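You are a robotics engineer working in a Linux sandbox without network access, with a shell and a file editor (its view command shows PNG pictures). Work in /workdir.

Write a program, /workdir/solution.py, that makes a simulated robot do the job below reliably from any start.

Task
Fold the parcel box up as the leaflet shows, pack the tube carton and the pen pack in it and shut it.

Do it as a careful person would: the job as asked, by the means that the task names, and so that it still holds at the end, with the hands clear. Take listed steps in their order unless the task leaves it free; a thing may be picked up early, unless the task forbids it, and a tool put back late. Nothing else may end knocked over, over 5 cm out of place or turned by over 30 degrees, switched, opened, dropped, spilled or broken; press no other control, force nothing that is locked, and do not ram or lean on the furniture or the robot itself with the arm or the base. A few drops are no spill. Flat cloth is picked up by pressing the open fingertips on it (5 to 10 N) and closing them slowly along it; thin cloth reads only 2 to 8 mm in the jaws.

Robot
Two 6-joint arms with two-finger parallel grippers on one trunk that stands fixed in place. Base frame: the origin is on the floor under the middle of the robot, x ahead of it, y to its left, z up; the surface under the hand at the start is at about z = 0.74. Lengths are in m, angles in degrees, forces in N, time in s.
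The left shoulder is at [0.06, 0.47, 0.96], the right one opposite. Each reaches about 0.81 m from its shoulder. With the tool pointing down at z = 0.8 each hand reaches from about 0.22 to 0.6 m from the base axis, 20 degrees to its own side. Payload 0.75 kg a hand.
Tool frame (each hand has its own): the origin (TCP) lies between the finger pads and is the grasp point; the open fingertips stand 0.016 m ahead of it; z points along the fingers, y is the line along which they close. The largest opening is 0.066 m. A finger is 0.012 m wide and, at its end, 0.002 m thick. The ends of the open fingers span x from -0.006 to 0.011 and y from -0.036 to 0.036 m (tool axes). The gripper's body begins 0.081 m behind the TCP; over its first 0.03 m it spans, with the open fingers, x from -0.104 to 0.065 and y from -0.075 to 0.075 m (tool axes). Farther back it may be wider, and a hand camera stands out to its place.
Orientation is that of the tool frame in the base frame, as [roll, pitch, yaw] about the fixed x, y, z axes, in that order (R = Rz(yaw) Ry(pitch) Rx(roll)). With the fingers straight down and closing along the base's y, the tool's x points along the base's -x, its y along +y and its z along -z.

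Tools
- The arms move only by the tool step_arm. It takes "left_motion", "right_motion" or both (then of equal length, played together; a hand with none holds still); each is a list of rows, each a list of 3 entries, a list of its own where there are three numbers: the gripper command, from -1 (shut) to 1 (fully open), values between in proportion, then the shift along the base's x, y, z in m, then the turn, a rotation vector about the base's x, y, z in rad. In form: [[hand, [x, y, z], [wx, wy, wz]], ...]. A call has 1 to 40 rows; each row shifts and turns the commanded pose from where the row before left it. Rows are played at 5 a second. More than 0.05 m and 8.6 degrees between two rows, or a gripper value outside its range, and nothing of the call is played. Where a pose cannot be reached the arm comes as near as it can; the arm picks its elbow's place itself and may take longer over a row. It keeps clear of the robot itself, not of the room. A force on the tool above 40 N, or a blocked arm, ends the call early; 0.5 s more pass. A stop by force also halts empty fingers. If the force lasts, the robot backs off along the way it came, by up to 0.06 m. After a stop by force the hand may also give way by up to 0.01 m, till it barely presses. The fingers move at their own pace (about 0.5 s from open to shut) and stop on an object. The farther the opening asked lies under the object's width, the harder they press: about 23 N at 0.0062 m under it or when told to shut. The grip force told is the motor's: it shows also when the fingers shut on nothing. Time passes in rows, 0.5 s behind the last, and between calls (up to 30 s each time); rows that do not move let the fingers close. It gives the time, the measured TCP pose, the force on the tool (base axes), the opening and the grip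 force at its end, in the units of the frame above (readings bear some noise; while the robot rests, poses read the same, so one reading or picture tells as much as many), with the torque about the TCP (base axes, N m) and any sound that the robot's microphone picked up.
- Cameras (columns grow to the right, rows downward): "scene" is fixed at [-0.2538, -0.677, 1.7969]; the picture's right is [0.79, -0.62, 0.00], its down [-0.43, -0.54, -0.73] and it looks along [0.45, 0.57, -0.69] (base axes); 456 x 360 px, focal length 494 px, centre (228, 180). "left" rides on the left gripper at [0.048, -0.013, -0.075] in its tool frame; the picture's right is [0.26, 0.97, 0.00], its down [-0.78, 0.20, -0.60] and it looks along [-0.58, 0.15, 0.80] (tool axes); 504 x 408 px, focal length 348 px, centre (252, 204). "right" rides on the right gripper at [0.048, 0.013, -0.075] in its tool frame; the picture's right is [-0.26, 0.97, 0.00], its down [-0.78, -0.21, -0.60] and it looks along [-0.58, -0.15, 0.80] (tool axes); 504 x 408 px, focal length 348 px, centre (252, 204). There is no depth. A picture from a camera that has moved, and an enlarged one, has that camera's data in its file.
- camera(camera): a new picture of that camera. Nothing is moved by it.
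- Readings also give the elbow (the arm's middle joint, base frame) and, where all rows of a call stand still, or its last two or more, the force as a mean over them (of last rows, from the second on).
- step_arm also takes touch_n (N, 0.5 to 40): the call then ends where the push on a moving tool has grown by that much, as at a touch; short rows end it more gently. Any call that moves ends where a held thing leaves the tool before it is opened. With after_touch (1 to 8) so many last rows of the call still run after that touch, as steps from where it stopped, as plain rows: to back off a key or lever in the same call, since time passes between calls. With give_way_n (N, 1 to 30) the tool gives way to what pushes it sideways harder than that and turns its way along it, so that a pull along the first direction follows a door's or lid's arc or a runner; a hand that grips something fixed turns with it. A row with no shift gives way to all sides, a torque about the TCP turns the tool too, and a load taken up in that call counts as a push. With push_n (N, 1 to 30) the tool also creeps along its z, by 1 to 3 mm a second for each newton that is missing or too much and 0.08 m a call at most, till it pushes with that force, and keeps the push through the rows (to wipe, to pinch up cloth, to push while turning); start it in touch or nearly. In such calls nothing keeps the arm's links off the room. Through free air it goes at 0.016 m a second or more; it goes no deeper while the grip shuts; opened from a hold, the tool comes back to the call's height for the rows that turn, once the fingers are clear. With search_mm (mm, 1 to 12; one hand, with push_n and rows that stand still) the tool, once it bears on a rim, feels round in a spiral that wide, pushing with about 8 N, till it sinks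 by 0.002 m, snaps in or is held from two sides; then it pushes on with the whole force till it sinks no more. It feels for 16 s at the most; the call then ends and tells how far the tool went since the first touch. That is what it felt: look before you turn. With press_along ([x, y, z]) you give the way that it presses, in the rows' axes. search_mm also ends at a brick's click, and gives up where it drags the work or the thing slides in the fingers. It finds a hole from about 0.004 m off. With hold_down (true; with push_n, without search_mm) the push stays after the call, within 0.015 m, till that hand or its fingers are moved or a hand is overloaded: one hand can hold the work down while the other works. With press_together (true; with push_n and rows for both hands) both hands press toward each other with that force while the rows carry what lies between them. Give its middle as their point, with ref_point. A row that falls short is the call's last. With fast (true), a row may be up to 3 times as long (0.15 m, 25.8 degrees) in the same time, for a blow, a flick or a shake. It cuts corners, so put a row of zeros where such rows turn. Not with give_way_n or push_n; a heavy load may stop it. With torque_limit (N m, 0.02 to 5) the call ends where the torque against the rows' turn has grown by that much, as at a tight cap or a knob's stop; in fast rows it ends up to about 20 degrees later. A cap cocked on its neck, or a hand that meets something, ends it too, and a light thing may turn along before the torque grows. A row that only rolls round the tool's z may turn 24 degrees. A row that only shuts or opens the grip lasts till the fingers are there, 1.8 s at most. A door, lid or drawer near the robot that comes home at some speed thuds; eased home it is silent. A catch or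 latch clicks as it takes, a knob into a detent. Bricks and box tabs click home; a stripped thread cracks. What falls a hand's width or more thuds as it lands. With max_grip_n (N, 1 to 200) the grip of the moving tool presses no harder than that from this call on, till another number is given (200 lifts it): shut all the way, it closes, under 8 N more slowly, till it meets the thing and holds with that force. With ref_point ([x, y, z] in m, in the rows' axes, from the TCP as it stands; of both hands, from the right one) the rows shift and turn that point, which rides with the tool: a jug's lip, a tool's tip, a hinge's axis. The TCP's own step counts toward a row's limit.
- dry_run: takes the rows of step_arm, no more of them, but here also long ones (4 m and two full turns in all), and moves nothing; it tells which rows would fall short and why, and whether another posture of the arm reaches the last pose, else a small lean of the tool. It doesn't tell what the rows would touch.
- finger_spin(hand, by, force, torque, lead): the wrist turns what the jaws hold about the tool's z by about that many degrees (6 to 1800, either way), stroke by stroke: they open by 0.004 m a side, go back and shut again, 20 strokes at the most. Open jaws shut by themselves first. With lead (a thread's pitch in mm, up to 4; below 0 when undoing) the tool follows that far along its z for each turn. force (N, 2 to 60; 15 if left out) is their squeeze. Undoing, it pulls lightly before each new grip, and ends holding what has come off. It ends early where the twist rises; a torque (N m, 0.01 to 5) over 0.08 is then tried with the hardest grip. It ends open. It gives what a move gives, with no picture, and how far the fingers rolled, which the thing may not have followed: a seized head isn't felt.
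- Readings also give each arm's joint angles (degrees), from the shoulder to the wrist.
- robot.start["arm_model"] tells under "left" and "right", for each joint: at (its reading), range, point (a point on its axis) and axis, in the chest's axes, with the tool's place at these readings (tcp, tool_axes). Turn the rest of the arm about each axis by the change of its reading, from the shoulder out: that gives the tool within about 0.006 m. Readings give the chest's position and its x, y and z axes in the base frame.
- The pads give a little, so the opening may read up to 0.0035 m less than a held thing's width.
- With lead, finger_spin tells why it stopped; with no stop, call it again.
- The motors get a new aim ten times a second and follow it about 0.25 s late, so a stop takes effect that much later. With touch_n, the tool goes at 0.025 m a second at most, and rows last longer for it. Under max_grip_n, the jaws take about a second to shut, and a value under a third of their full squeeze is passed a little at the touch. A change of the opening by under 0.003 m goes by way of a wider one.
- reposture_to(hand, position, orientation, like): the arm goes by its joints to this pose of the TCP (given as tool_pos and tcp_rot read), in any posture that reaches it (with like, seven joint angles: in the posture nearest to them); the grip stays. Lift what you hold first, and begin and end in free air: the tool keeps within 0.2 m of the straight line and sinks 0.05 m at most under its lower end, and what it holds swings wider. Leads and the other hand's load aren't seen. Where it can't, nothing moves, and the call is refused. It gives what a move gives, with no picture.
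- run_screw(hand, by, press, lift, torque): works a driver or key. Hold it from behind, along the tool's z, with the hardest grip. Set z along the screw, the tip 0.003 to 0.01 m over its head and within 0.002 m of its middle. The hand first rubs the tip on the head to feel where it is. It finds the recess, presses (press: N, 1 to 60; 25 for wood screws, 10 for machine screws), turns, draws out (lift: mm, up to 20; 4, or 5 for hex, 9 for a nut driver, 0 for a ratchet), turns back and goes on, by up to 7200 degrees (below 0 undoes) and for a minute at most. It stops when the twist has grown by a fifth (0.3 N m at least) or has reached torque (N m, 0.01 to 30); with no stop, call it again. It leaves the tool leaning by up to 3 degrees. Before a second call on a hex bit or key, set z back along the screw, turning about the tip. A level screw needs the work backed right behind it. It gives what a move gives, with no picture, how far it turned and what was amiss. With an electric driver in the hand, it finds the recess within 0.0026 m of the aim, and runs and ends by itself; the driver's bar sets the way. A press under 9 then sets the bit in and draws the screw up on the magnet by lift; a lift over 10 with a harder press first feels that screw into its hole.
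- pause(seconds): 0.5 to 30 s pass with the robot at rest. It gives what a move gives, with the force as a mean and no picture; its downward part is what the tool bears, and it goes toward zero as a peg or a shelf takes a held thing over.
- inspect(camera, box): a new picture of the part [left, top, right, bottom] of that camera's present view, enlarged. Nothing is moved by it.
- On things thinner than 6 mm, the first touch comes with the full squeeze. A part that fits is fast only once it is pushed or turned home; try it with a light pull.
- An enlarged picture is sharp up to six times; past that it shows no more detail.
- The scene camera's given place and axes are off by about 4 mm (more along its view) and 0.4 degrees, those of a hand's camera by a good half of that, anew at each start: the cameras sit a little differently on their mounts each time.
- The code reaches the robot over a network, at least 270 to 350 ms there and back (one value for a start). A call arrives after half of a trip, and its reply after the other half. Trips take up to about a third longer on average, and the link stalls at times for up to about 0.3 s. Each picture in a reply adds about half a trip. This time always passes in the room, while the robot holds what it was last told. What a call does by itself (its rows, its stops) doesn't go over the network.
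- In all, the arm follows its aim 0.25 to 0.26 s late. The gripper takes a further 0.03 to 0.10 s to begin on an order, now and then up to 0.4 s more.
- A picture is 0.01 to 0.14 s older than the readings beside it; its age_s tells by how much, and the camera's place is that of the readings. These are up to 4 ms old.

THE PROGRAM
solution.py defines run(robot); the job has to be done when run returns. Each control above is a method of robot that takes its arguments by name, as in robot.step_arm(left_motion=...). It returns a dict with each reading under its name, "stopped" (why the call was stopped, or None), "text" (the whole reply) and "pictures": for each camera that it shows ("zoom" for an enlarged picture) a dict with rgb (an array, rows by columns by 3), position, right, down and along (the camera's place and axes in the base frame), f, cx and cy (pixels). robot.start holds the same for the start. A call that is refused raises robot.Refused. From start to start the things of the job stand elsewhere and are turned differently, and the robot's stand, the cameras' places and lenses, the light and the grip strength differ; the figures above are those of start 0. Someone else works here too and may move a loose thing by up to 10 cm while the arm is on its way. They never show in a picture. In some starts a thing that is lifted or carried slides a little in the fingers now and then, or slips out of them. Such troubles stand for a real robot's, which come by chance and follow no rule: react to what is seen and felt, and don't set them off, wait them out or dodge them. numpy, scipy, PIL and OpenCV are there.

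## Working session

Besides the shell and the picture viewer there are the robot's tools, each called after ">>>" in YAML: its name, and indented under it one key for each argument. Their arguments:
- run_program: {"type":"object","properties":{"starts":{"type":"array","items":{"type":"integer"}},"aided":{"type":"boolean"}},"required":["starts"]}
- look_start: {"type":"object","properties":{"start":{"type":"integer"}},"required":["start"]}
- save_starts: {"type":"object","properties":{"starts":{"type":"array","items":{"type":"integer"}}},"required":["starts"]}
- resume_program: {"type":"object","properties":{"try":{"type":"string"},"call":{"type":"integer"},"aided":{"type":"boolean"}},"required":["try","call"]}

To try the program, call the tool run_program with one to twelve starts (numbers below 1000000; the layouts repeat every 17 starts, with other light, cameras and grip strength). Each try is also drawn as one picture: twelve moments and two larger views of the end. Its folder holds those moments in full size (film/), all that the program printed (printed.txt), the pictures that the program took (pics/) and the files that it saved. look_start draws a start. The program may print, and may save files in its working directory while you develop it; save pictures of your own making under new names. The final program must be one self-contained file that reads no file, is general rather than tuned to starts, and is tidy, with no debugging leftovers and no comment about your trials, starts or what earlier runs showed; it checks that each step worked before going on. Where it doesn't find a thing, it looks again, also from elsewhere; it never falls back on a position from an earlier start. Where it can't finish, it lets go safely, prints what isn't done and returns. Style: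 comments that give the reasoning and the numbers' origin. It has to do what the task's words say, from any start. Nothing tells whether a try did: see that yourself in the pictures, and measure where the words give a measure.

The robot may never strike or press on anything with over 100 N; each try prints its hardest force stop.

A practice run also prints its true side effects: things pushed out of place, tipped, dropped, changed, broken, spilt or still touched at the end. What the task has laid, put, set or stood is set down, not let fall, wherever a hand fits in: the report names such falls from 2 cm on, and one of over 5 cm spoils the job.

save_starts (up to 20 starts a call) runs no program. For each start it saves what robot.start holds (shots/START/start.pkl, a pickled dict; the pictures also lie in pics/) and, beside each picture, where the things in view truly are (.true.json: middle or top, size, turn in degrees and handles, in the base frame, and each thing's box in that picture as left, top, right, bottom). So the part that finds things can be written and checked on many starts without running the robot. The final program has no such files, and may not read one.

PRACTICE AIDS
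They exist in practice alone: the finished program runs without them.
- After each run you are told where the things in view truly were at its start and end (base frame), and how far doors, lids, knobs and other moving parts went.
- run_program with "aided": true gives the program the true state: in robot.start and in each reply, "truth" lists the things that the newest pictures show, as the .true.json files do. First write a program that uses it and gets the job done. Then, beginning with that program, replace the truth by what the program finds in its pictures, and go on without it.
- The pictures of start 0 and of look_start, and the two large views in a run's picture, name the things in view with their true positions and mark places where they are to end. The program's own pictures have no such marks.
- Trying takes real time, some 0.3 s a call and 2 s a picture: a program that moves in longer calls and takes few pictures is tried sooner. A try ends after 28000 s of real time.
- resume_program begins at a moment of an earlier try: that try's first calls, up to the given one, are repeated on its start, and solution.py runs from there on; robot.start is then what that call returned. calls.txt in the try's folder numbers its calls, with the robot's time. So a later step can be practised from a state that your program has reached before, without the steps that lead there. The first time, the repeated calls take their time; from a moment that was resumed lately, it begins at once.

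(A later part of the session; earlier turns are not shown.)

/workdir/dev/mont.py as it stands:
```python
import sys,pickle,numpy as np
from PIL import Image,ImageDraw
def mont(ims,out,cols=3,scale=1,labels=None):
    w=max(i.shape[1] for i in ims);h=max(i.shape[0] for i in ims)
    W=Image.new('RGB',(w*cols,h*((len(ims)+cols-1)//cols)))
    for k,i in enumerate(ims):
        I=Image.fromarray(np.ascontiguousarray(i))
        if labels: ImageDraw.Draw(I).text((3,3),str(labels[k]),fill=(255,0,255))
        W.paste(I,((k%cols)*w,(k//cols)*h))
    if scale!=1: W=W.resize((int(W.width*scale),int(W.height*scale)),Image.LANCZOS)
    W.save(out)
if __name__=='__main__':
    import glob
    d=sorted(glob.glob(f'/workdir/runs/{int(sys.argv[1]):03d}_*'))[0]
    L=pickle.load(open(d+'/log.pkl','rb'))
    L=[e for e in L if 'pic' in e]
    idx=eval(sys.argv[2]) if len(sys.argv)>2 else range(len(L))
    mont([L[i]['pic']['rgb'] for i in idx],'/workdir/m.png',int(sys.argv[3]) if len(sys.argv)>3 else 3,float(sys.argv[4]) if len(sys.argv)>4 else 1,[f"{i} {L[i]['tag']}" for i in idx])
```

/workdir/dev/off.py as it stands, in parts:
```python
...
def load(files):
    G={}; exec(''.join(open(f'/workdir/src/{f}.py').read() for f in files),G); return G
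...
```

View /workdir/m.png

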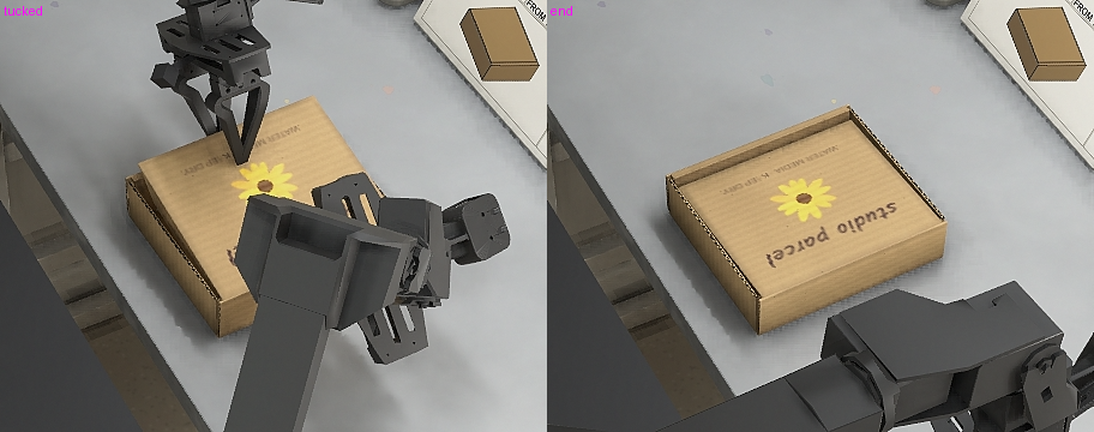

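```bash
cd /workdir; for r in 056 057 058 060 061; do stat -c '%n %W %Y' runs/${r}_start1 runs/${r}_start1/film.png runs/${r}_start1/pics/* | awk '{if($2<m||!m)m=$2; if($3>M)M=$3} END{print M-m}'; done; python3 - <<'EOF'
import pickle,sys,numpy as np
sys.path.insert(0,'dev')
from mont import mont
S=[pickle.load(open(f'shots/{i}/start.pkl','rb')) for i in range(17)]
mont([s['pictures']['scene']['rgb'] for s in S],'m.png',4,0.85,[str(i) for i in range(17)])
for i,s in enumerate(S): print(i,s['pictures']['scene']['position'],s['pictures']['scene']['f'],np.round(s['left_tool_pos'],2),np.round(s['right_tool_pos'],2),s['chest position'] if 'chest position' in s else '')
EOF
```

```text
302
275
200
193
193
0 [-0.2538 -0.677   1.7969] 494.5 [0.33 0.37 0.99] [ 0.29 -0.01  1.01] [0.0001, -0.0001, 0.9598]
1 [-0.2085 -1.0501  2.0727] 494.5 [0.38 0.18 1.01] [ 0.32 -0.15  1.04] [0.0001, -0.0, 0.9601]
2 [ 0.1454 -0.7608  1.3645] 466.4 [0.32 0.14 1.05] [ 0.27 -0.11  1.07] [-0.0, 0.0001, 0.96]
3 [0.0096 0.2181 1.7239] 406.4 [0.37 0.45 1.  ] [0.35 0.   0.98] [0.0, -0.0001, 0.9598]
4 [-0.2348 -1.2019  1.9145] 494.5 [0.36 0.21 1.05] [ 0.28 -0.07  1.05] [0.0001, -0.0001, 0.9601]
5 [-0.402  -1.181   1.8176] 494.5 [0.31 0.17 1.06] [ 0.33 -0.11  1.  ] [0.0, -0.0, 0.96]
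6 [ 0.0524 -0.7369  1.8944] 494.5 [0.36 0.21 1.04] [ 0.27 -0.09  1.06] [-0.0002, -0.0, 0.96]
7 [ 0.1012 -0.8164  1.3734] 467.5 [0.39 0.16 0.98] [ 0.33 -0.11  0.99] [0.0001, -0.0001, 0.9599]
8 [-0.1901 -0.8205  2.1111] 494.5 [0.32 0.32 1.02] [0.29 0.01 1.  ] [0.0001, 0.0001, 0.96]
9 [ 0.1909 -0.5392  1.4838] 391.8 [0.41 0.35 1.01] [ 0.29 -0.03  1.07] [-0.0001, 0.0001, 0.96]
10 [-0.0434  0.4679  1.6468] 475.7 [0.45 0.38 1.05] [ 0.29 -0.02  1.05] [-0.0001, 0.0, 0.96]
11 [ 0.1173 -0.6291  1.394 ] 442.2 [0.4  0.33 1.03] [ 0.29 -0.03  0.95] [0.0002, 0.0001, 0.96]
12 [0.0311 0.4978 1.6457] 378.2 [0.44 0.35 0.97] [ 0.34 -0.07  0.97] [-0.0001, -0.0, 0.9601]
13 [ 0.1768 -0.5678  1.5658] 391.4 [0.37 0.2  0.97] [ 0.28 -0.08  1.07] [0.0001, -0.0001, 0.96]
14 [0.1037 0.0725 1.7618] 394.6 [0.42 0.29 0.99] [ 0.34 -0.1   1.  ] [0.0001, -0.0, 0.9599]
15 [ 0.1879 -0.6217  1.5496] 373.1 [0.28 0.07 1.07] [ 0.32 -0.15  1.04] [-0.0, 0.0001, 0.96]
16 [-0.1726 -0.942   2.2254] 494.5 [0.34 0.11 1.04] [ 0.34 -0.24  1.  ] [-0.0001, 0.0, 0.96]
```

View /workdir/m.png

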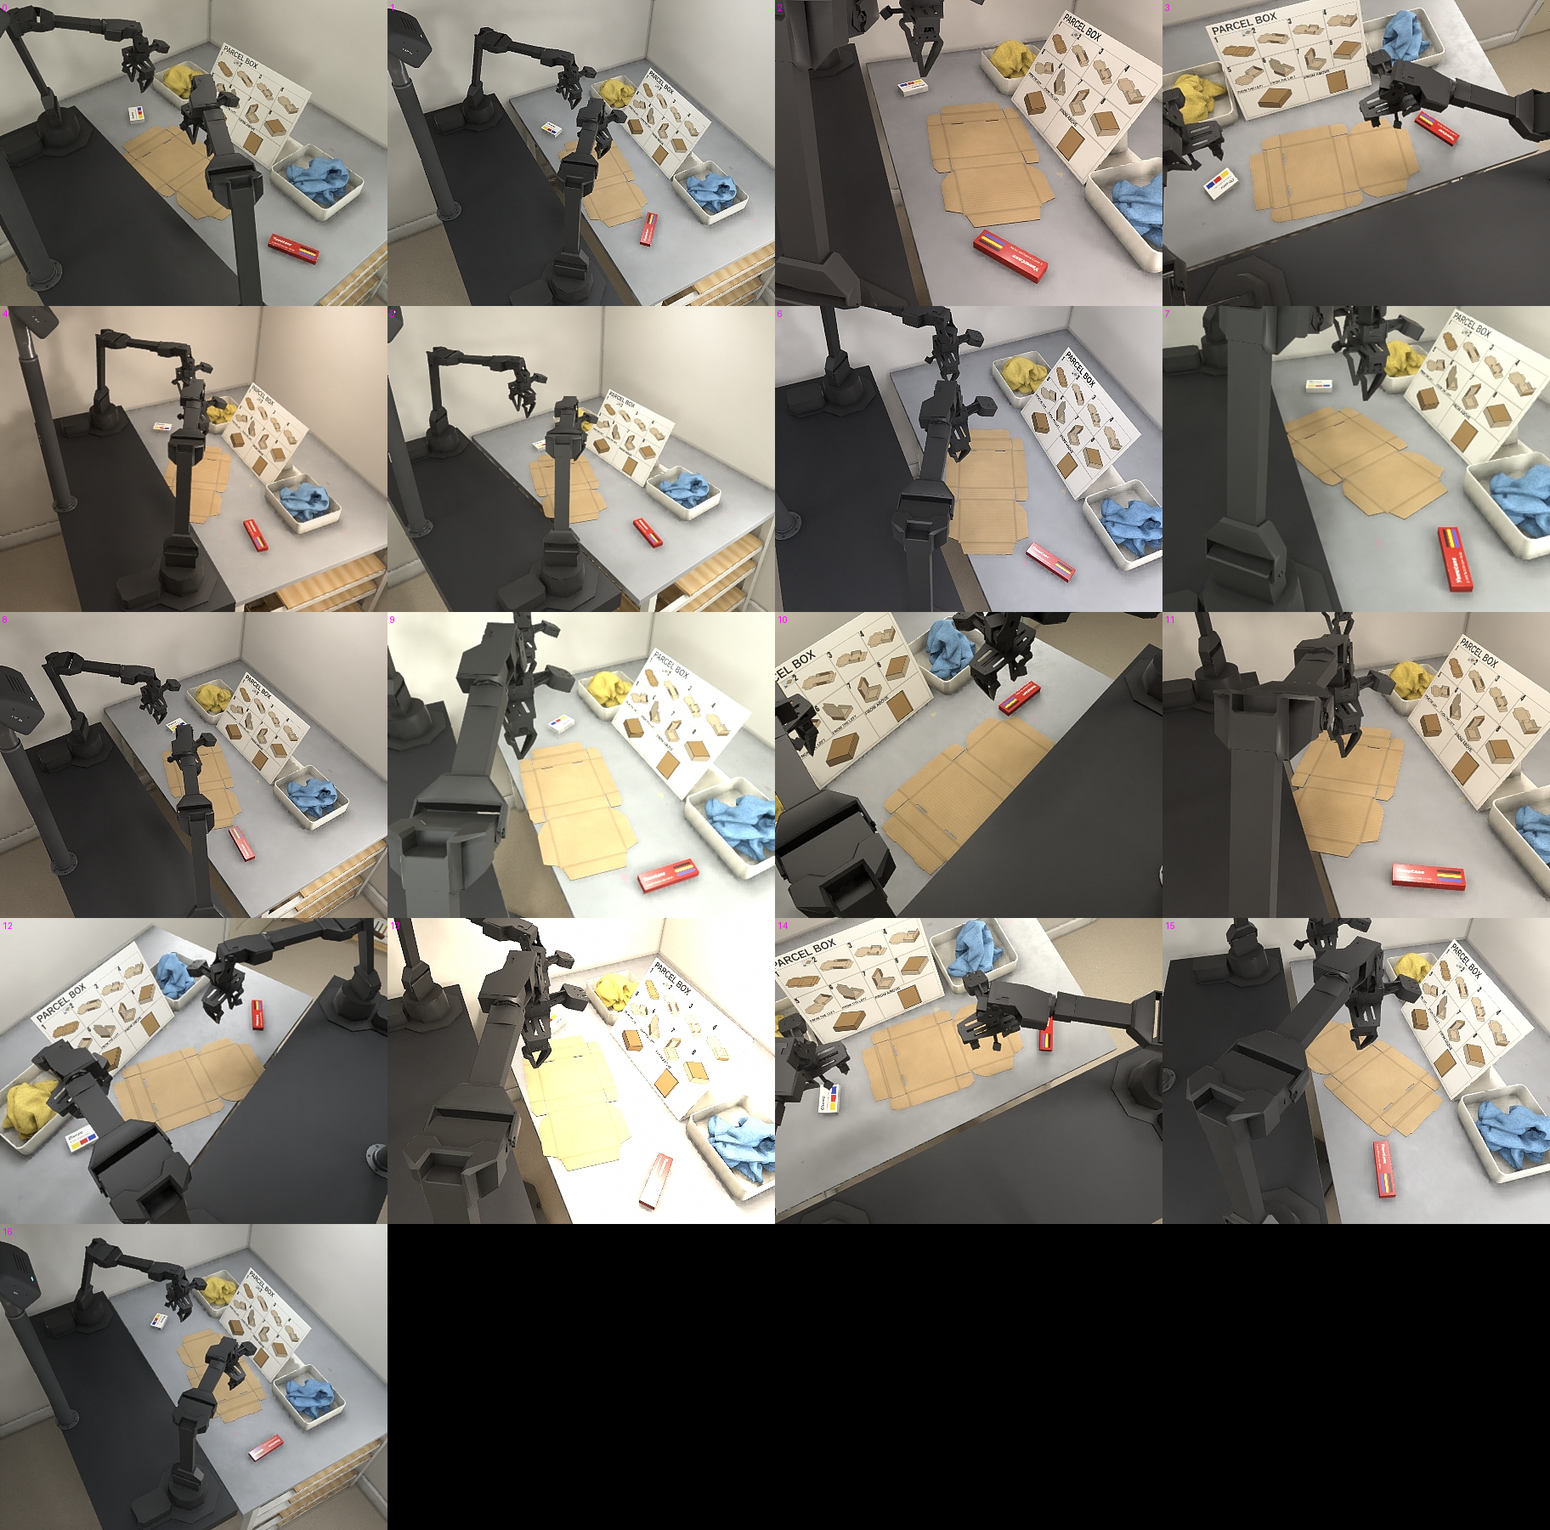

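>>> save_starts:
  starts: [17,18,19,20,21,22,23,24,25,26,27,28,29,30,31,32,33,34,35,36]

```text
shots/17: start.pkl, pics/000_scene.true.json, pics/000_right.true.json, pics/000_left.true.json
shots/18: start.pkl, pics/000_scene.true.json, pics/000_right.true.json, pics/000_left.true.json
shots/19: start.pkl, pics/000_scene.true.json, pics/000_right.true.json, pics/000_left.true.json
shots/20: start.pkl, pics/000_scene.true.json, pics/000_right.true.json, pics/000_left.true.json
shots/21: start.pkl, pics/000_scene.true.json, pics/000_right.true.json, pics/000_left.true.json
shots/22: start.pkl, pics/000_scene.true.json, pics/000_right.true.json, pics/000_left.true.json
shots/23: start.pkl, pics/000_scene.true.json, pics/000_right.true.json, pics/000_left.true.json
shots/24: start.pkl, pics/000_scene.true.json, pics/000_right.true.json, pics/000_left.true.json
shots/25: start.pkl, pics/000_scene.true.json, pics/000_right.true.json, pics/000_left.true.json
shots/26: start.pkl, pics/000_scene.true.json, pics/000_right.true.json, pics/000_left.true.json
shots/27: start.pkl, pics/000_scene.true.json, pics/000_right.true.json, pics/000_left.true.json
shots/28: start.pkl, pics/000_scene.true.json, pics/000_right.true.json, pics/000_left.true.json
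shots/29: start.pkl, pics/000_scene.true.json, pics/000_right.true.json, pics/000_left.true.json
shots/30: start.pkl, pics/000_scene.true.json, pics/000_right.true.json, pics/000_left.true.json
shots/31: start.pkl, pics/000_scene.true.json, pics/000_right.true.json, pics/000_left.true.json
shots/32: start.pkl, pics/000_scene.true.json, pics/000_right.true.json, pics/000_left.true.json
shots/33: start.pkl, pics/000_scene.true.json, pics/000_right.true.json, pics/000_left.true.json
shots/34: start.pkl, pics/000_scene.true.json, pics/000_right.true.json, pics/000_left.true.json
shots/35: start.pkl, pics/000_scene.true.json, pics/000_right.true.json, pics/000_left.true.json
shots/36: start.pkl, pics/000_scene.true.json, pics/000_right.true.json, pics/000_left.true.json
```

```bash
cd /workdir; python3 - <<'EOF'
import pickle,sys,numpy as np
sys.path.insert(0,'dev')
from mont import mont
S=[pickle.load(open(f'shots/{i}/start.pkl','rb')) for i in range(37)]
ims=[];t=[]
for i,s in enumerate(S):
    for c in('left','right'): ims.append(s['pictures'][c]['rgb']); t.append(f'{i}{c[0]}')
mont(ims,'m.png',10,0.3,t)
print([round(s['pictures']['left']['f']) for s in S])
for c in('scene','left','right'): print(c,[int((s['pictures'][c]['rgb'].max(2)>=250).mean()*100) for s in S])
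EOF
```

```text
[348, 348, 348, 348, 348, 348, 348, 348, 348, 348, 348, 348, 348, 348, 348, 348, 348, 348, 348, 348, 348, 348, 348, 348, 348, 348, 348, 348, 348, 348, 348, 348, 348, 348, 348, 348, 348]
scene [0, 0, 0, 0, 0, 1, 0, 4, 0, 28, 0, 1, 0, 55, 5, 4, 0, 0, 0, 0, 0, 1, 25, 2, 1, 0, 1, 4, 0, 0, 0, 1, 0, 0, 0, 0, 0]
left [8, 0, 0, 8, 0, 21, 0, 0, 0, 5, 0, 0, 15, 8, 0, 9, 0, 0, 0, 6, 0, 10, 0, 2, 0, 0, 1, 0, 0, 0, 2, 0, 0, 9, 5, 0, 0]
right [0, 0, 0, 0, 2, 6, 7, 0, 0, 1, 0, 0, 1, 0, 0, 10, 0, 0, 0, 15, 19, 0, 0, 0, 0, 0, 1, 0, 0, 0, 12, 1, 0, 0, 1, 0, 0]
```

View /workdir/m.png

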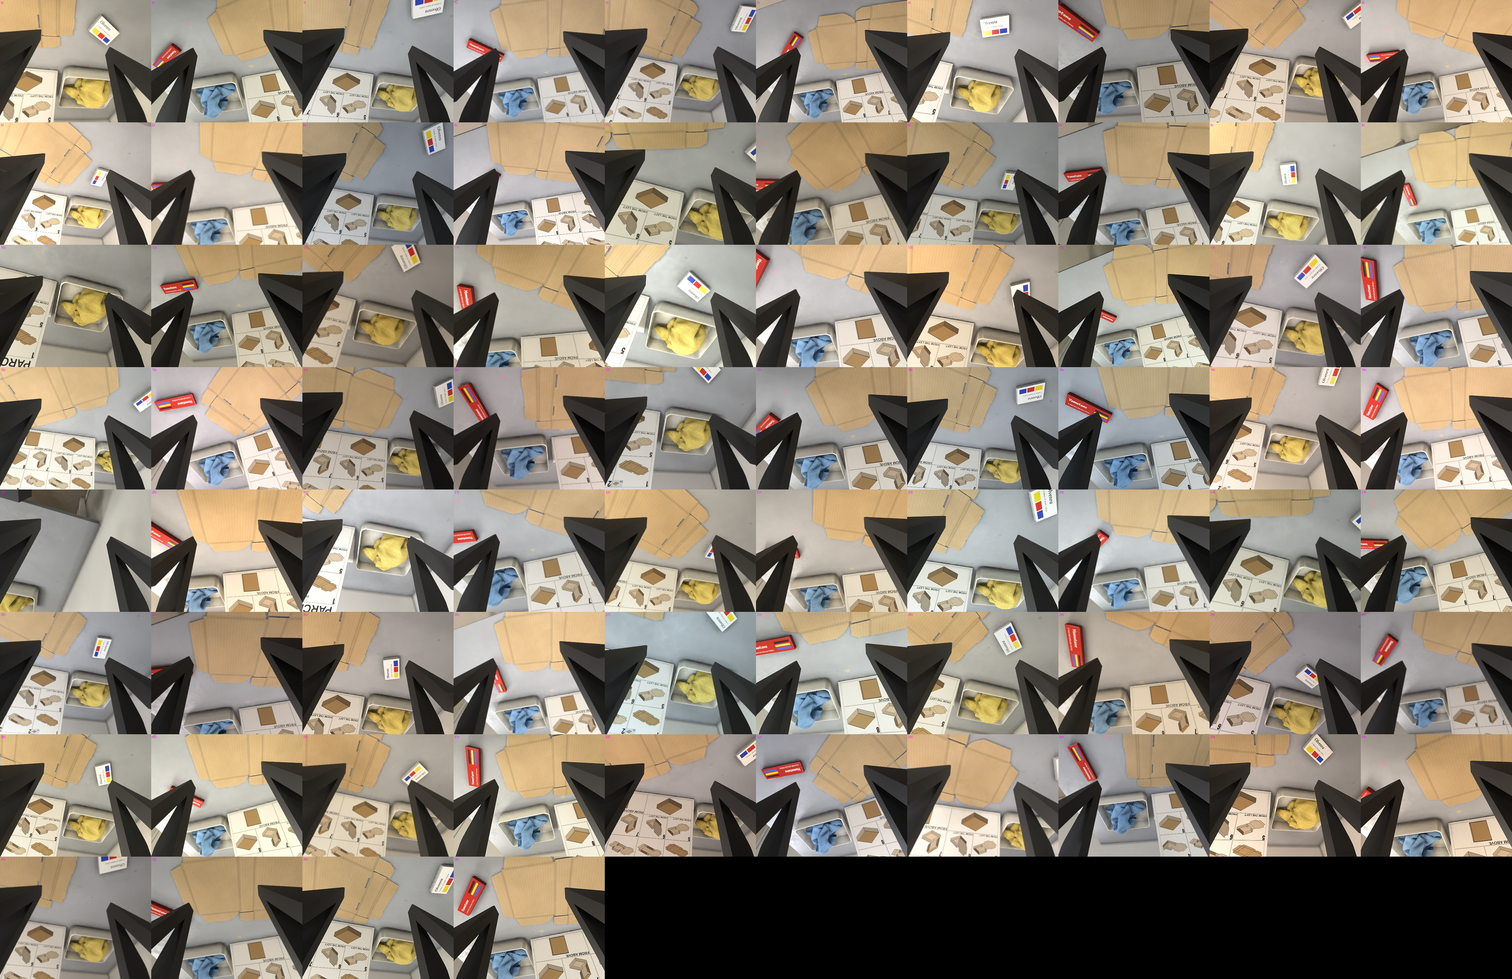

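```bash
cd /workdir; cat src/core.py; cat src/box.py
```

```text
import math
import re

import cv2
import numpy as np
from scipy.spatial.transform import Rotation

TABLE = 0.74
UP = np.array([0.0, 0.0, 1.0])


class Trouble(Exception):
    """A step did not work; the message says which."""


def turn(vector):
    return Rotation.from_rotvec(vector).as_matrix()


def turn_vector(matrix):
    return Rotation.from_matrix(matrix).as_rotvec()


def unit(vector):
    return np.asarray(vector, float) / np.linalg.norm(vector)


def sin(degrees):
    return math.sin(math.radians(degrees))


def cos(degrees):
    return math.cos(math.radians(degrees))


def tool_axes(along, side):
    """The tool's orientation: fingers along `along`, camera toward `side`."""
    z = unit(along)
    x = unit(side - z * np.dot(side, z))
    return np.stack([x, np.cross(z, x), z], 1)


# ---------------------------------------------------------------------------
# The arms
# ---------------------------------------------------------------------------

# Link lengths as in robot.start["arm_model"]. The upper arm has a 60 mm dog-leg.
UPPER_ARM, DOG_LEG, FOREARM, WRIST_TO_TCP = 0.30594, math.atan2(0.06, 0.3), 0.300, 0.1997
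SHOULDER = {"left": np.array([0.06, 0.47, 0.96]), "right": np.array([0.06, -0.47, 0.96])}
JOINT_RANGE = np.radians([[-173, 173], [-102, 68], [4, 176], [-173, 173], [-103, 124], [-173, 173]])
WRIST_TO_TOOL = np.array([[0, 0, 1.0], [0, 1, 0], [-1, 0, 0]])
TIP = 0.016         # the fingertips stand this far ahead of the TCP
WIDEST = 0.066
# Measured on the arms: how far each joint trails its aim through friction, and
# its stiffness in N m/rad.
DEAD_BAND = np.radians([0.15, 0.7, 0.45, 0.2, 0.35, 0.3])
STIFFNESS = np.array([73.0, 200, 220, 60, 120, 20])


def rot_x(a):
    c, s = math.cos(a), math.sin(a)
    return np.array([[1, 0, 0], [0, c, -s], [0, s, c]])


def rot_y(a):
    c, s = math.cos(a), math.sin(a)
    return np.array([[c, 0, s], [0, 1, 0], [-s, 0, c]])


def rot_z(a):
    c, s = math.cos(a), math.sin(a)
    return np.array([[c, -s, 0], [s, c, 0], [0, 0, 1]])


def forward(name, q, jacobian=False):
    """TCP position and orientation (and the Jacobian) for six joint angles."""
    waist = rot_z(q[0])
    elbow = SHOULDER[name] + waist @ rot_y(q[1] + DOG_LEG) @ [0, 0, UPPER_ARM]
    fore = waist @ rot_y(q[1] + q[2] - math.pi / 2)
    wrist = elbow + fore[:, 0] * FOREARM
    rolled = fore @ rot_x(q[3])
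    R = rolled @ rot_y(q[4]) @ rot_x(q[5]) @ WRIST_TO_TOOL
    p = wrist + R[:, 2] * WRIST_TO_TCP
    if not jacobian:
        return p, R
    axes = np.array([UP, waist[:, 1], waist[:, 1], fore[:, 0], rolled[:, 1], R[:, 2]])
    pivots = np.array([SHOULDER[name], SHOULDER[name], elbow, wrist, wrist, wrist])
    return np.vstack([np.cross(axes, p - pivots).T, axes.T])


def inverse(name, p, R):
    """Joint angles for a TCP pose, elbow up and wrist bent down; None if out of range."""
    d = p - R[:, 2] * WRIST_TO_TCP - SHOULDER[name]
    out, reach = math.hypot(d[0], d[1]), np.linalg.norm(d)
    if not 0.15 < reach < UPPER_ARM + FOREARM - 0.002:
        return None
    upper = math.atan2(out, d[2]) - math.acos(
        (UPPER_ARM ** 2 + reach ** 2 - FOREARM ** 2) / (2 * UPPER_ARM * reach))
    waist = math.atan2(d[1], d[0])
    pitch = math.atan2(UPPER_ARM * math.cos(upper) - d[2], out - UPPER_ARM * math.sin(upper))
    M = (rot_z(waist) @ rot_y(pitch)).T @ R @ WRIST_TO_TOOL.T
    q = np.array([waist, upper - DOG_LEG, pitch + math.pi / 2 - upper + DOG_LEG,
                  math.atan2(M[1, 0], -M[2, 0]), math.acos(np.clip(M[0, 0], -1, 1)),
                  math.atan2(M[0, 1], M[0, 2])])
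    return q if ((JOINT_RANGE[:, 0] < q) & (q < JOINT_RANGE[:, 1])).all() else None


class Way:
    """A waypoint; what is left out stays as it was.

    `point` is where the middle between the fingertips goes or, with `finger`
    (a direction), the inner edge of the fingertip on that side. `push` is the
    force that the hand is to exert there.
    """

    def __init__(self, point=None, R=None, opening=None, push=None, finger=None, rows=None):
        self.point, self.R, self.opening = point, R, opening
        self.push, self.finger, self.rows = push, finger, rows


def tip_offset(R, opening, finger):
    """From the TCP to the fingertip that a Way names, in the base frame."""
    side = 0 if finger is None else np.sign(R[:, 1] @ finger)
    return R @ [0, side * max(opening, 0) / 2, TIP]


class Arm:
    """One arm: turns wanted true poses and forces into rows for step_arm.

    Three things stand between command and fingertip. The joints read a little
    wrong (`offsets`, found with the hand camera). They sag (`sag`, learned
    whenever the hand rests in free air). And they trail and give like springs
    with friction, which is added to the command beforehand; that is also how
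    the hand is made to push with a given force.
    """

    def __init__(self, name, reading):
        self.name = name
        self.offsets = np.zeros(6)
        self.sag = np.zeros(6)
        self.drag = np.zeros(6)     # the way each joint last moved, -1 to 1
        self.read(reading)
        self.opening = self.width
        self.restart()

    def read(self, reading):
        name = self.name
        self.read_p = np.array(reading[name + "_tool_pos"])
        self.read_R = Rotation.from_euler("xyz", reading[name + "_tcp_rot"], degrees=True).as_matrix()
        q = np.radians(reading[name + "_joint angles"])[[0, 1, 3, 4, 5, 6]]
        self.q = q * [-1, 1, 1, -1, 1, -1] if name == "left" else q     # the left arm reads mirrored
        self.force = np.array(reading[name + "_ft_force"])
        self.width = reading[name + "_grip_width"]
        shift, twist = self.misreading(self.q)
        self.p, self.R = self.read_p + shift, twist @ self.read_R

    def misreading(self, q):
        p, R = forward(self.name, q)
        true_p, true_R = forward(self.name, q + self.offsets)
        return true_p - p, true_R @ R.T

    def restart(self):
        """Take the present pose as aim and command, as the robot does after a stop."""
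        self.sent_p, self.sent_R = self.read_p.copy(), self.read_R.copy()
        self.aim_p, self.aim_R, self.push = self.p.copy(), self.R.copy(), np.zeros(3)
        self.want_p, self.want_R, self.want_q = self.read_p.copy(), self.read_R.copy(), self.q.copy()
        self.command = (self.opening, self.sent_p, self.sent_R)
        self.sag = np.zeros(6)

    def tip(self, finger=None):
        return self.p + tip_offset(self.R, self.width, finger)

    def aimed_tip(self, finger=None):
        return self.aim_p + tip_offset(self.aim_R, self.opening, finger)

    def row(self, p, R, opening, push):
        q = inverse(self.name, p, R)
        if q is None:
            raise Trouble(f"the {self.name} hand cannot reach {np.round(p, 3)}")
        self.aim_p, self.aim_R, self.opening, self.push = p, R, opening, push
        shift, twist = self.misreading(q)
        self.want_p, self.want_R = p - shift - self.sag[:3], turn(-self.sag[3:]) @ twist.T @ R
        want_q = inverse(self.name, self.want_p, self.want_R)
        if want_q is not None:
            self.drag = np.clip(self.drag + (want_q - self.want_q) / math.radians(0.1), -1, 1)
            self.want_q = want_q
        J = forward(self.name, q, jacobian=True)
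        lead = J @ (DEAD_BAND * self.drag + J[:3].T @ push / STIFFNESS)
        # The gripper makes steps under 3 mm by way of a wider opening, so they are saved up.
        grip = opening if abs(opening - self.command[0]) > 0.0032 or opening == 0 else self.command[0]
        self.command = (grip, self.want_p + lead[:3], turn(lead[3:]) @ self.want_R)
        return self.command

    def send(self, command):
        """The row of step_arm that takes the robot's commanded pose on to `command`."""
        grip, p, R = command
        shift, twist = p - self.sent_p, turn_vector(R @ self.sent_R.T)
        part = 1 / max(1, np.linalg.norm(shift) / 0.049, np.linalg.norm(twist) / math.radians(8.5))
        self.sent_p, self.sent_R = self.sent_p + part * shift, turn(part * twist) @ self.sent_R
        return [float(np.clip(2 * grip / WIDEST - 1, -1, 1)), (part * shift).tolist(), (part * twist).tolist()]

    def rows(self, ways, step):
        """Commands through the waypoints, `step` metres, 6 degrees and 4 N a row at most."""
        rows = []
        for way in ways:
            R0, opening0, push0 = self.aim_R, self.opening, self.push
            point0 = self.aimed_tip(way.finger)
            point = point0 if way.point is None else np.asarray(way.point, float)
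            twist = np.zeros(3) if way.R is None else turn_vector(way.R @ R0.T)
            opening = opening0 if way.opening is None else way.opening
            push = push0 if way.push is None else np.asarray(way.push, float)
            count = way.rows or math.ceil(max(1, np.linalg.norm(point - point0) / step,
                                              np.linalg.norm(twist) / math.radians(6),
                                              np.linalg.norm(push - push0) / 4))
            for part in np.arange(1, count + 1) / count:
                R, now = turn(twist * part) @ R0, opening0 + (opening - opening0) * part
                p = point0 + (point - point0) * part - tip_offset(R, now, way.finger)
                rows.append(self.row(p, R, now, push0 + (push - push0) * part))
        return rows

    def swing(self, way):
        """Waypoints to `way` along a straight line in joint space, which keeps the wrist in range."""
        opening = self.opening if way.opening is None else way.opening
        goal = way.point - tip_offset(way.R, opening, way.finger)
        q0, q1 = inverse(self.name, self.aim_p, self.aim_R), inverse(self.name, goal, way.R)
        if q0 is None or q1 is None:
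            raise Trouble(f"the {self.name} hand cannot reach {np.round(goal, 3)}")
        count = math.ceil(max(1, np.abs(q1 - q0).max() / 0.1))
        ways = []
        for part in np.arange(1, count + 1) / count:
            p, R = forward(self.name, q0 + (q1 - q0) * part)
            p[2] = max(p[2], min(self.aim_p[2], goal[2]))
            ways.append(Way(p + R[:, 2] * TIP, R, opening))
        return ways

    def learn_sag(self):
        # Only most of the error is taken up: joints that reverse overshoot a little.
        sag = np.r_[self.read_p - self.want_p, turn_vector(self.read_R @ self.want_R.T)]
        self.sag += 0.75 * (sag - self.sag)


class Rig:
    """Both arms."""

    def __init__(self, robot):
        self.robot = robot
        self.arms = {name: Arm(name, robot.start) for name in SHOULDER}
        self.reply = robot.start

    def move(self, plans, step=0.03):
        """Play {arm: waypoints} together. Raises Trouble if the robot stops the call."""
        saved = {arm: dict(vars(arm)) for arm in plans}
        try:
            rows = {arm: arm.rows([ways] if isinstance(ways, Way) else ways, step)
                    for arm, ways in plans.items()}
        except Trouble:
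            for arm in plans:
                vars(arm).update(saved[arm])
            raise
        count, done = max(map(len, rows.values())), 0
        while done < count:
            part = range(done, min(done + 40, count))
            self.reply = self.robot.step_arm(**{
                arm.name + "_motion": [arm.send(own[min(i, len(own) - 1)]) for i in part]
                for arm, own in rows.items()})
            done = part.stop
            for arm in self.arms.values():
                arm.read(self.reply)
            short = [line for line in self.reply["text"].splitlines() if "out of reach" in line]
            why = self.reply["stopped"] or (short[0] if short else "")
            if "held thing left" in why:
                # Card that slides out from between two pushing fingers counts as
                # lost. Both hands then rest where they are: go on from there.
                row = re.search(r"row (\d+)", why)
                done = part.start + int(row[1]) if row else done
                count = max(count, done + 2)
                for arm in self.arms.values():
                    arm.sent_p, arm.sent_R = arm.read_p, arm.read_R
                    rows.setdefault(arm, [arm.command])
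            elif why:
                for arm in self.arms.values():
                    arm.restart()
                raise Trouble(why)

    def settle(self, *arms, within=0.0012):
        """In free air: learn the sag and close in on the aim."""
        for _ in range(3):
            for arm in arms:
                if np.linalg.norm(arm.force) > 12:
                    raise Trouble(f"the {arm.name} hand met something on its way")
                arm.learn_sag()
            off = [arm for arm in arms
                   if np.linalg.norm(arm.tip() - arm.aimed_tip()) > within
                   or np.linalg.norm(turn_vector(arm.R @ arm.aim_R.T)) > 0.025]
            if not off:
                return
            self.move({arm: Way(rows=2) for arm in off})
            arms = off

    def insist(self, directions, most, within=0.001):
        """Push each of {arm: direction} harder, up to `most` newtons, till it is at its aim that way."""
        for _ in range(6):
            plans = {}
            for arm, direction in directions.items():
                short = (arm.aimed_tip() - arm.tip()) @ direction
                give = np.sum((direction @ forward(arm.name, arm.q, jacobian=True)[:3]) ** 2 / STIFFNESS)
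                now = arm.push @ direction
                more = np.clip(now + 0.9 * short / give, 0, most) - now
                if abs(short) > within and abs(more) > 0.1:
                    plans[arm] = Way(push=arm.push + more * direction, rows=2)
            if not plans:
                return
            self.move(plans)

    def travel(self, plans, height, within=0.0012):
        """Take {arm: waypoint} up to `height` above the table, across and down to the waypoint."""
        moves = {}
        for arm, way in plans.items():
            saved = dict(vars(arm))
            start = arm.aimed_tip()
            ways = [Way(push=np.zeros(3))] if arm.push.any() else []
            if start[2] < TABLE + height:
                ways.append(Way(np.r_[start[:2], TABLE + height]))
            try:
                arm.rows(ways, 0.03)
                above = np.r_[way.point[:2], max(way.point[2], TABLE + height)]
                ways += arm.swing(Way(above, way.R, way.opening, finger=way.finger))
            finally:
                vars(arm).update(saved)
            moves[arm] = ways + [Way(way.point, finger=way.finger)]
        self.move(moves)
        self.settle(*plans, within=within)

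    def pause(self, seconds):
        self.reply = self.robot.pause(seconds=seconds)
        for arm in self.arms.values():
            arm.read(self.reply)

    def picture(self, camera, box=None):
        reply = (self.robot.camera(camera=camera) if box is None
                 else self.robot.inspect(camera=camera, box=[int(round(x)) for x in box]))
        return next(iter(reply["pictures"].values()))


# ---------------------------------------------------------------------------
# The box
# ---------------------------------------------------------------------------

# The blank as measured in the cameras' pictures, in mm, in its own frame: the
# origin is on the table under the middle of the base, v points to the front
# wall and u to the side wall that is farther from the robot. Each panel has its
# parent, a point on its crease, the way it sticks out, and its outline.
CARD = 2.6


def _both(half):
    return half + [(-u, v) for u, v in reversed(half)]


PANELS = {
    "base": (None, None, None, _both([(91.3, 81.3), (91.3, -81.3)])),
    "front": ("base", (0, 81.3), (0, 1), _both([(92.8, 126.6), (92.8, 87), (91.3, 81.3)])),
    "top": ("front", (0, 126.6), (0, 1), _both([(88.5, 133.3), (88.7, 126.6)])),
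    "inner": ("top", (0, 133.3), (0, 1), _both([(32, 176), (34, 179), (66, 179), (68, 176),
                                                (85.7, 176), (88.5, 133.3)])),
    "back": ("base", (0, -81.3), (0, -1), _both([(91.2, -81.3), (91.2, -127.5)])),
    "lid": ("back", (0, -127.5), (0, -1), _both([(86.8, -127.5), (86.8, -279.5)])),
    "flap": ("lid", (0, -279.5), (0, -1), _both([(81.8, -279.5), (70.3, -316)])),
}
SIDE_NAME = {1: "far", -1: "near"}
for _s, _name in SIDE_NAME.items():
    for _part, _parent, _crease, _out, _outline in (
            ("side", "base", (91.3, 0), (1, 0), [(91.3, 78.5), (136.2, 78.5), (136.2, -79), (91.3, -79)]),
            ("front ear", _name + " side", (0, 78.5), (0, 1),
             [(94.5, 136.3), (124.3, 136.3), (134.5, 116.6), (134.5, 78.5), (94.5, 78.5)]),
            ("back ear", _name + " side", (0, -79), (0, -1),
             [(94.4, -79), (134.3, -79), (134.3, -111), (124.3, -130.7), (94.4, -130.7)]),
            ("wing", "lid", (86.8, 0), (1, 0),
             [(86.8, -133.5), (93.5, -135), (101.5, -140.5), (109, -148), (116.5, -159.5),
              (123.5, -173.7), (123.5, -258.7), (86.8, -272.6)])):
        PANELS[f"{_name} {_part}"] = (_parent, (_s * _crease[0], _crease[1]), (_s * _out[0], _out[1]),
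                                      [(_s * u, v) for u, v in _outline][::_s])


class Box:
    """Where the blank lies and how far each crease is folded, in degrees."""

    def __init__(self, x, y, heading):
        self.place = np.array([x, y, heading], float)   # heading: direction of v, in rad
        self.angle = {name: 0.0 for name in PANELS}

    def copy(self):
        other = Box(*self.place)
        other.angle = dict(self.angle)
        return other

    @property
    def flip(self):
        """1 if the front wall points to the robot's left, else -1; the work is then mirrored."""
        return 1 if math.sin(self.place[2]) > 0 else -1

    @property
    def axes(self):
        c, s = math.cos(self.place[2]), math.sin(self.place[2])
        return np.array([[s * self.flip, c, 0], [-c * self.flip, s, 0], [0, 0, 1]])

    def at(self, u, v, z):
        return np.r_[self.place[:2], TABLE] + self.axes @ [u, v, z] / 1000

    def along(self, u, v, z):
        return self.axes @ np.array([u, v, z], float)

    def local(self, point):
        return (point - np.r_[self.place[:2], TABLE]) @ self.axes * 1000

    def hand(self, lean_u, lean_v, camera):
        """Fingers down, the hand leaning toward +u and +v by so many degrees, its camera toward (u, v)."""
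        up = self.along(math.tan(math.radians(lean_u)), math.tan(math.radians(lean_v)), 1)
        return tool_axes(-up, self.along(*camera, 0))

    def frame(self, name):
        """(R, t): a point X of the flat blank is now at R X + t, in the box's frame."""
        parent, crease, out, _ = PANELS[name]
        if parent is None:
            return np.eye(3), np.zeros(3)
        R0, t0 = self.frame(parent)
        pivot = np.array([*crease, CARD / 2])
        a = math.radians(self.angle[name])
        R = rot_x(a * out[1]) if out[1] else rot_y(-a * out[0])
        return R0 @ R, R0 @ (pivot - R @ pivot) + t0

    def on(self, name, u, v, z=CARD / 2):
        """Where a point of the flat blank is now, in the base frame."""
        R, t = self.frame(name)
        return self.at(*(R @ [u, v, z] + t))

    def arc(self, name, angle, radius, along, gap=0.0):
        """A point `gap` mm off a panel's outer face, were the panel folded to `angle`.

        It lies `radius` from the crease, and at the flat blank's u or v = `along` on it.
        """
        parent, crease, out, _ = PANELS[name]
        R, t = self.frame(parent)
        pivot = np.array([along, crease[1], CARD / 2] if out[1] else [crease[0], along, CARD / 2])
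        point = pivot + radius * (np.array([*out, 0]) * cos(angle) + UP * sin(angle))
        return self.at(*(R @ point + t)) - self.normal(name, angle) * (CARD / 2 + gap) / 1000

    def normal(self, name, angle):
        """The way to push a panel that stands at `angle` to fold it farther."""
        parent, _, out, _ = PANELS[name]
        return self.axes @ self.frame(parent)[0] @ (UP * cos(angle) - np.array([*out, 0]) * sin(angle))
```

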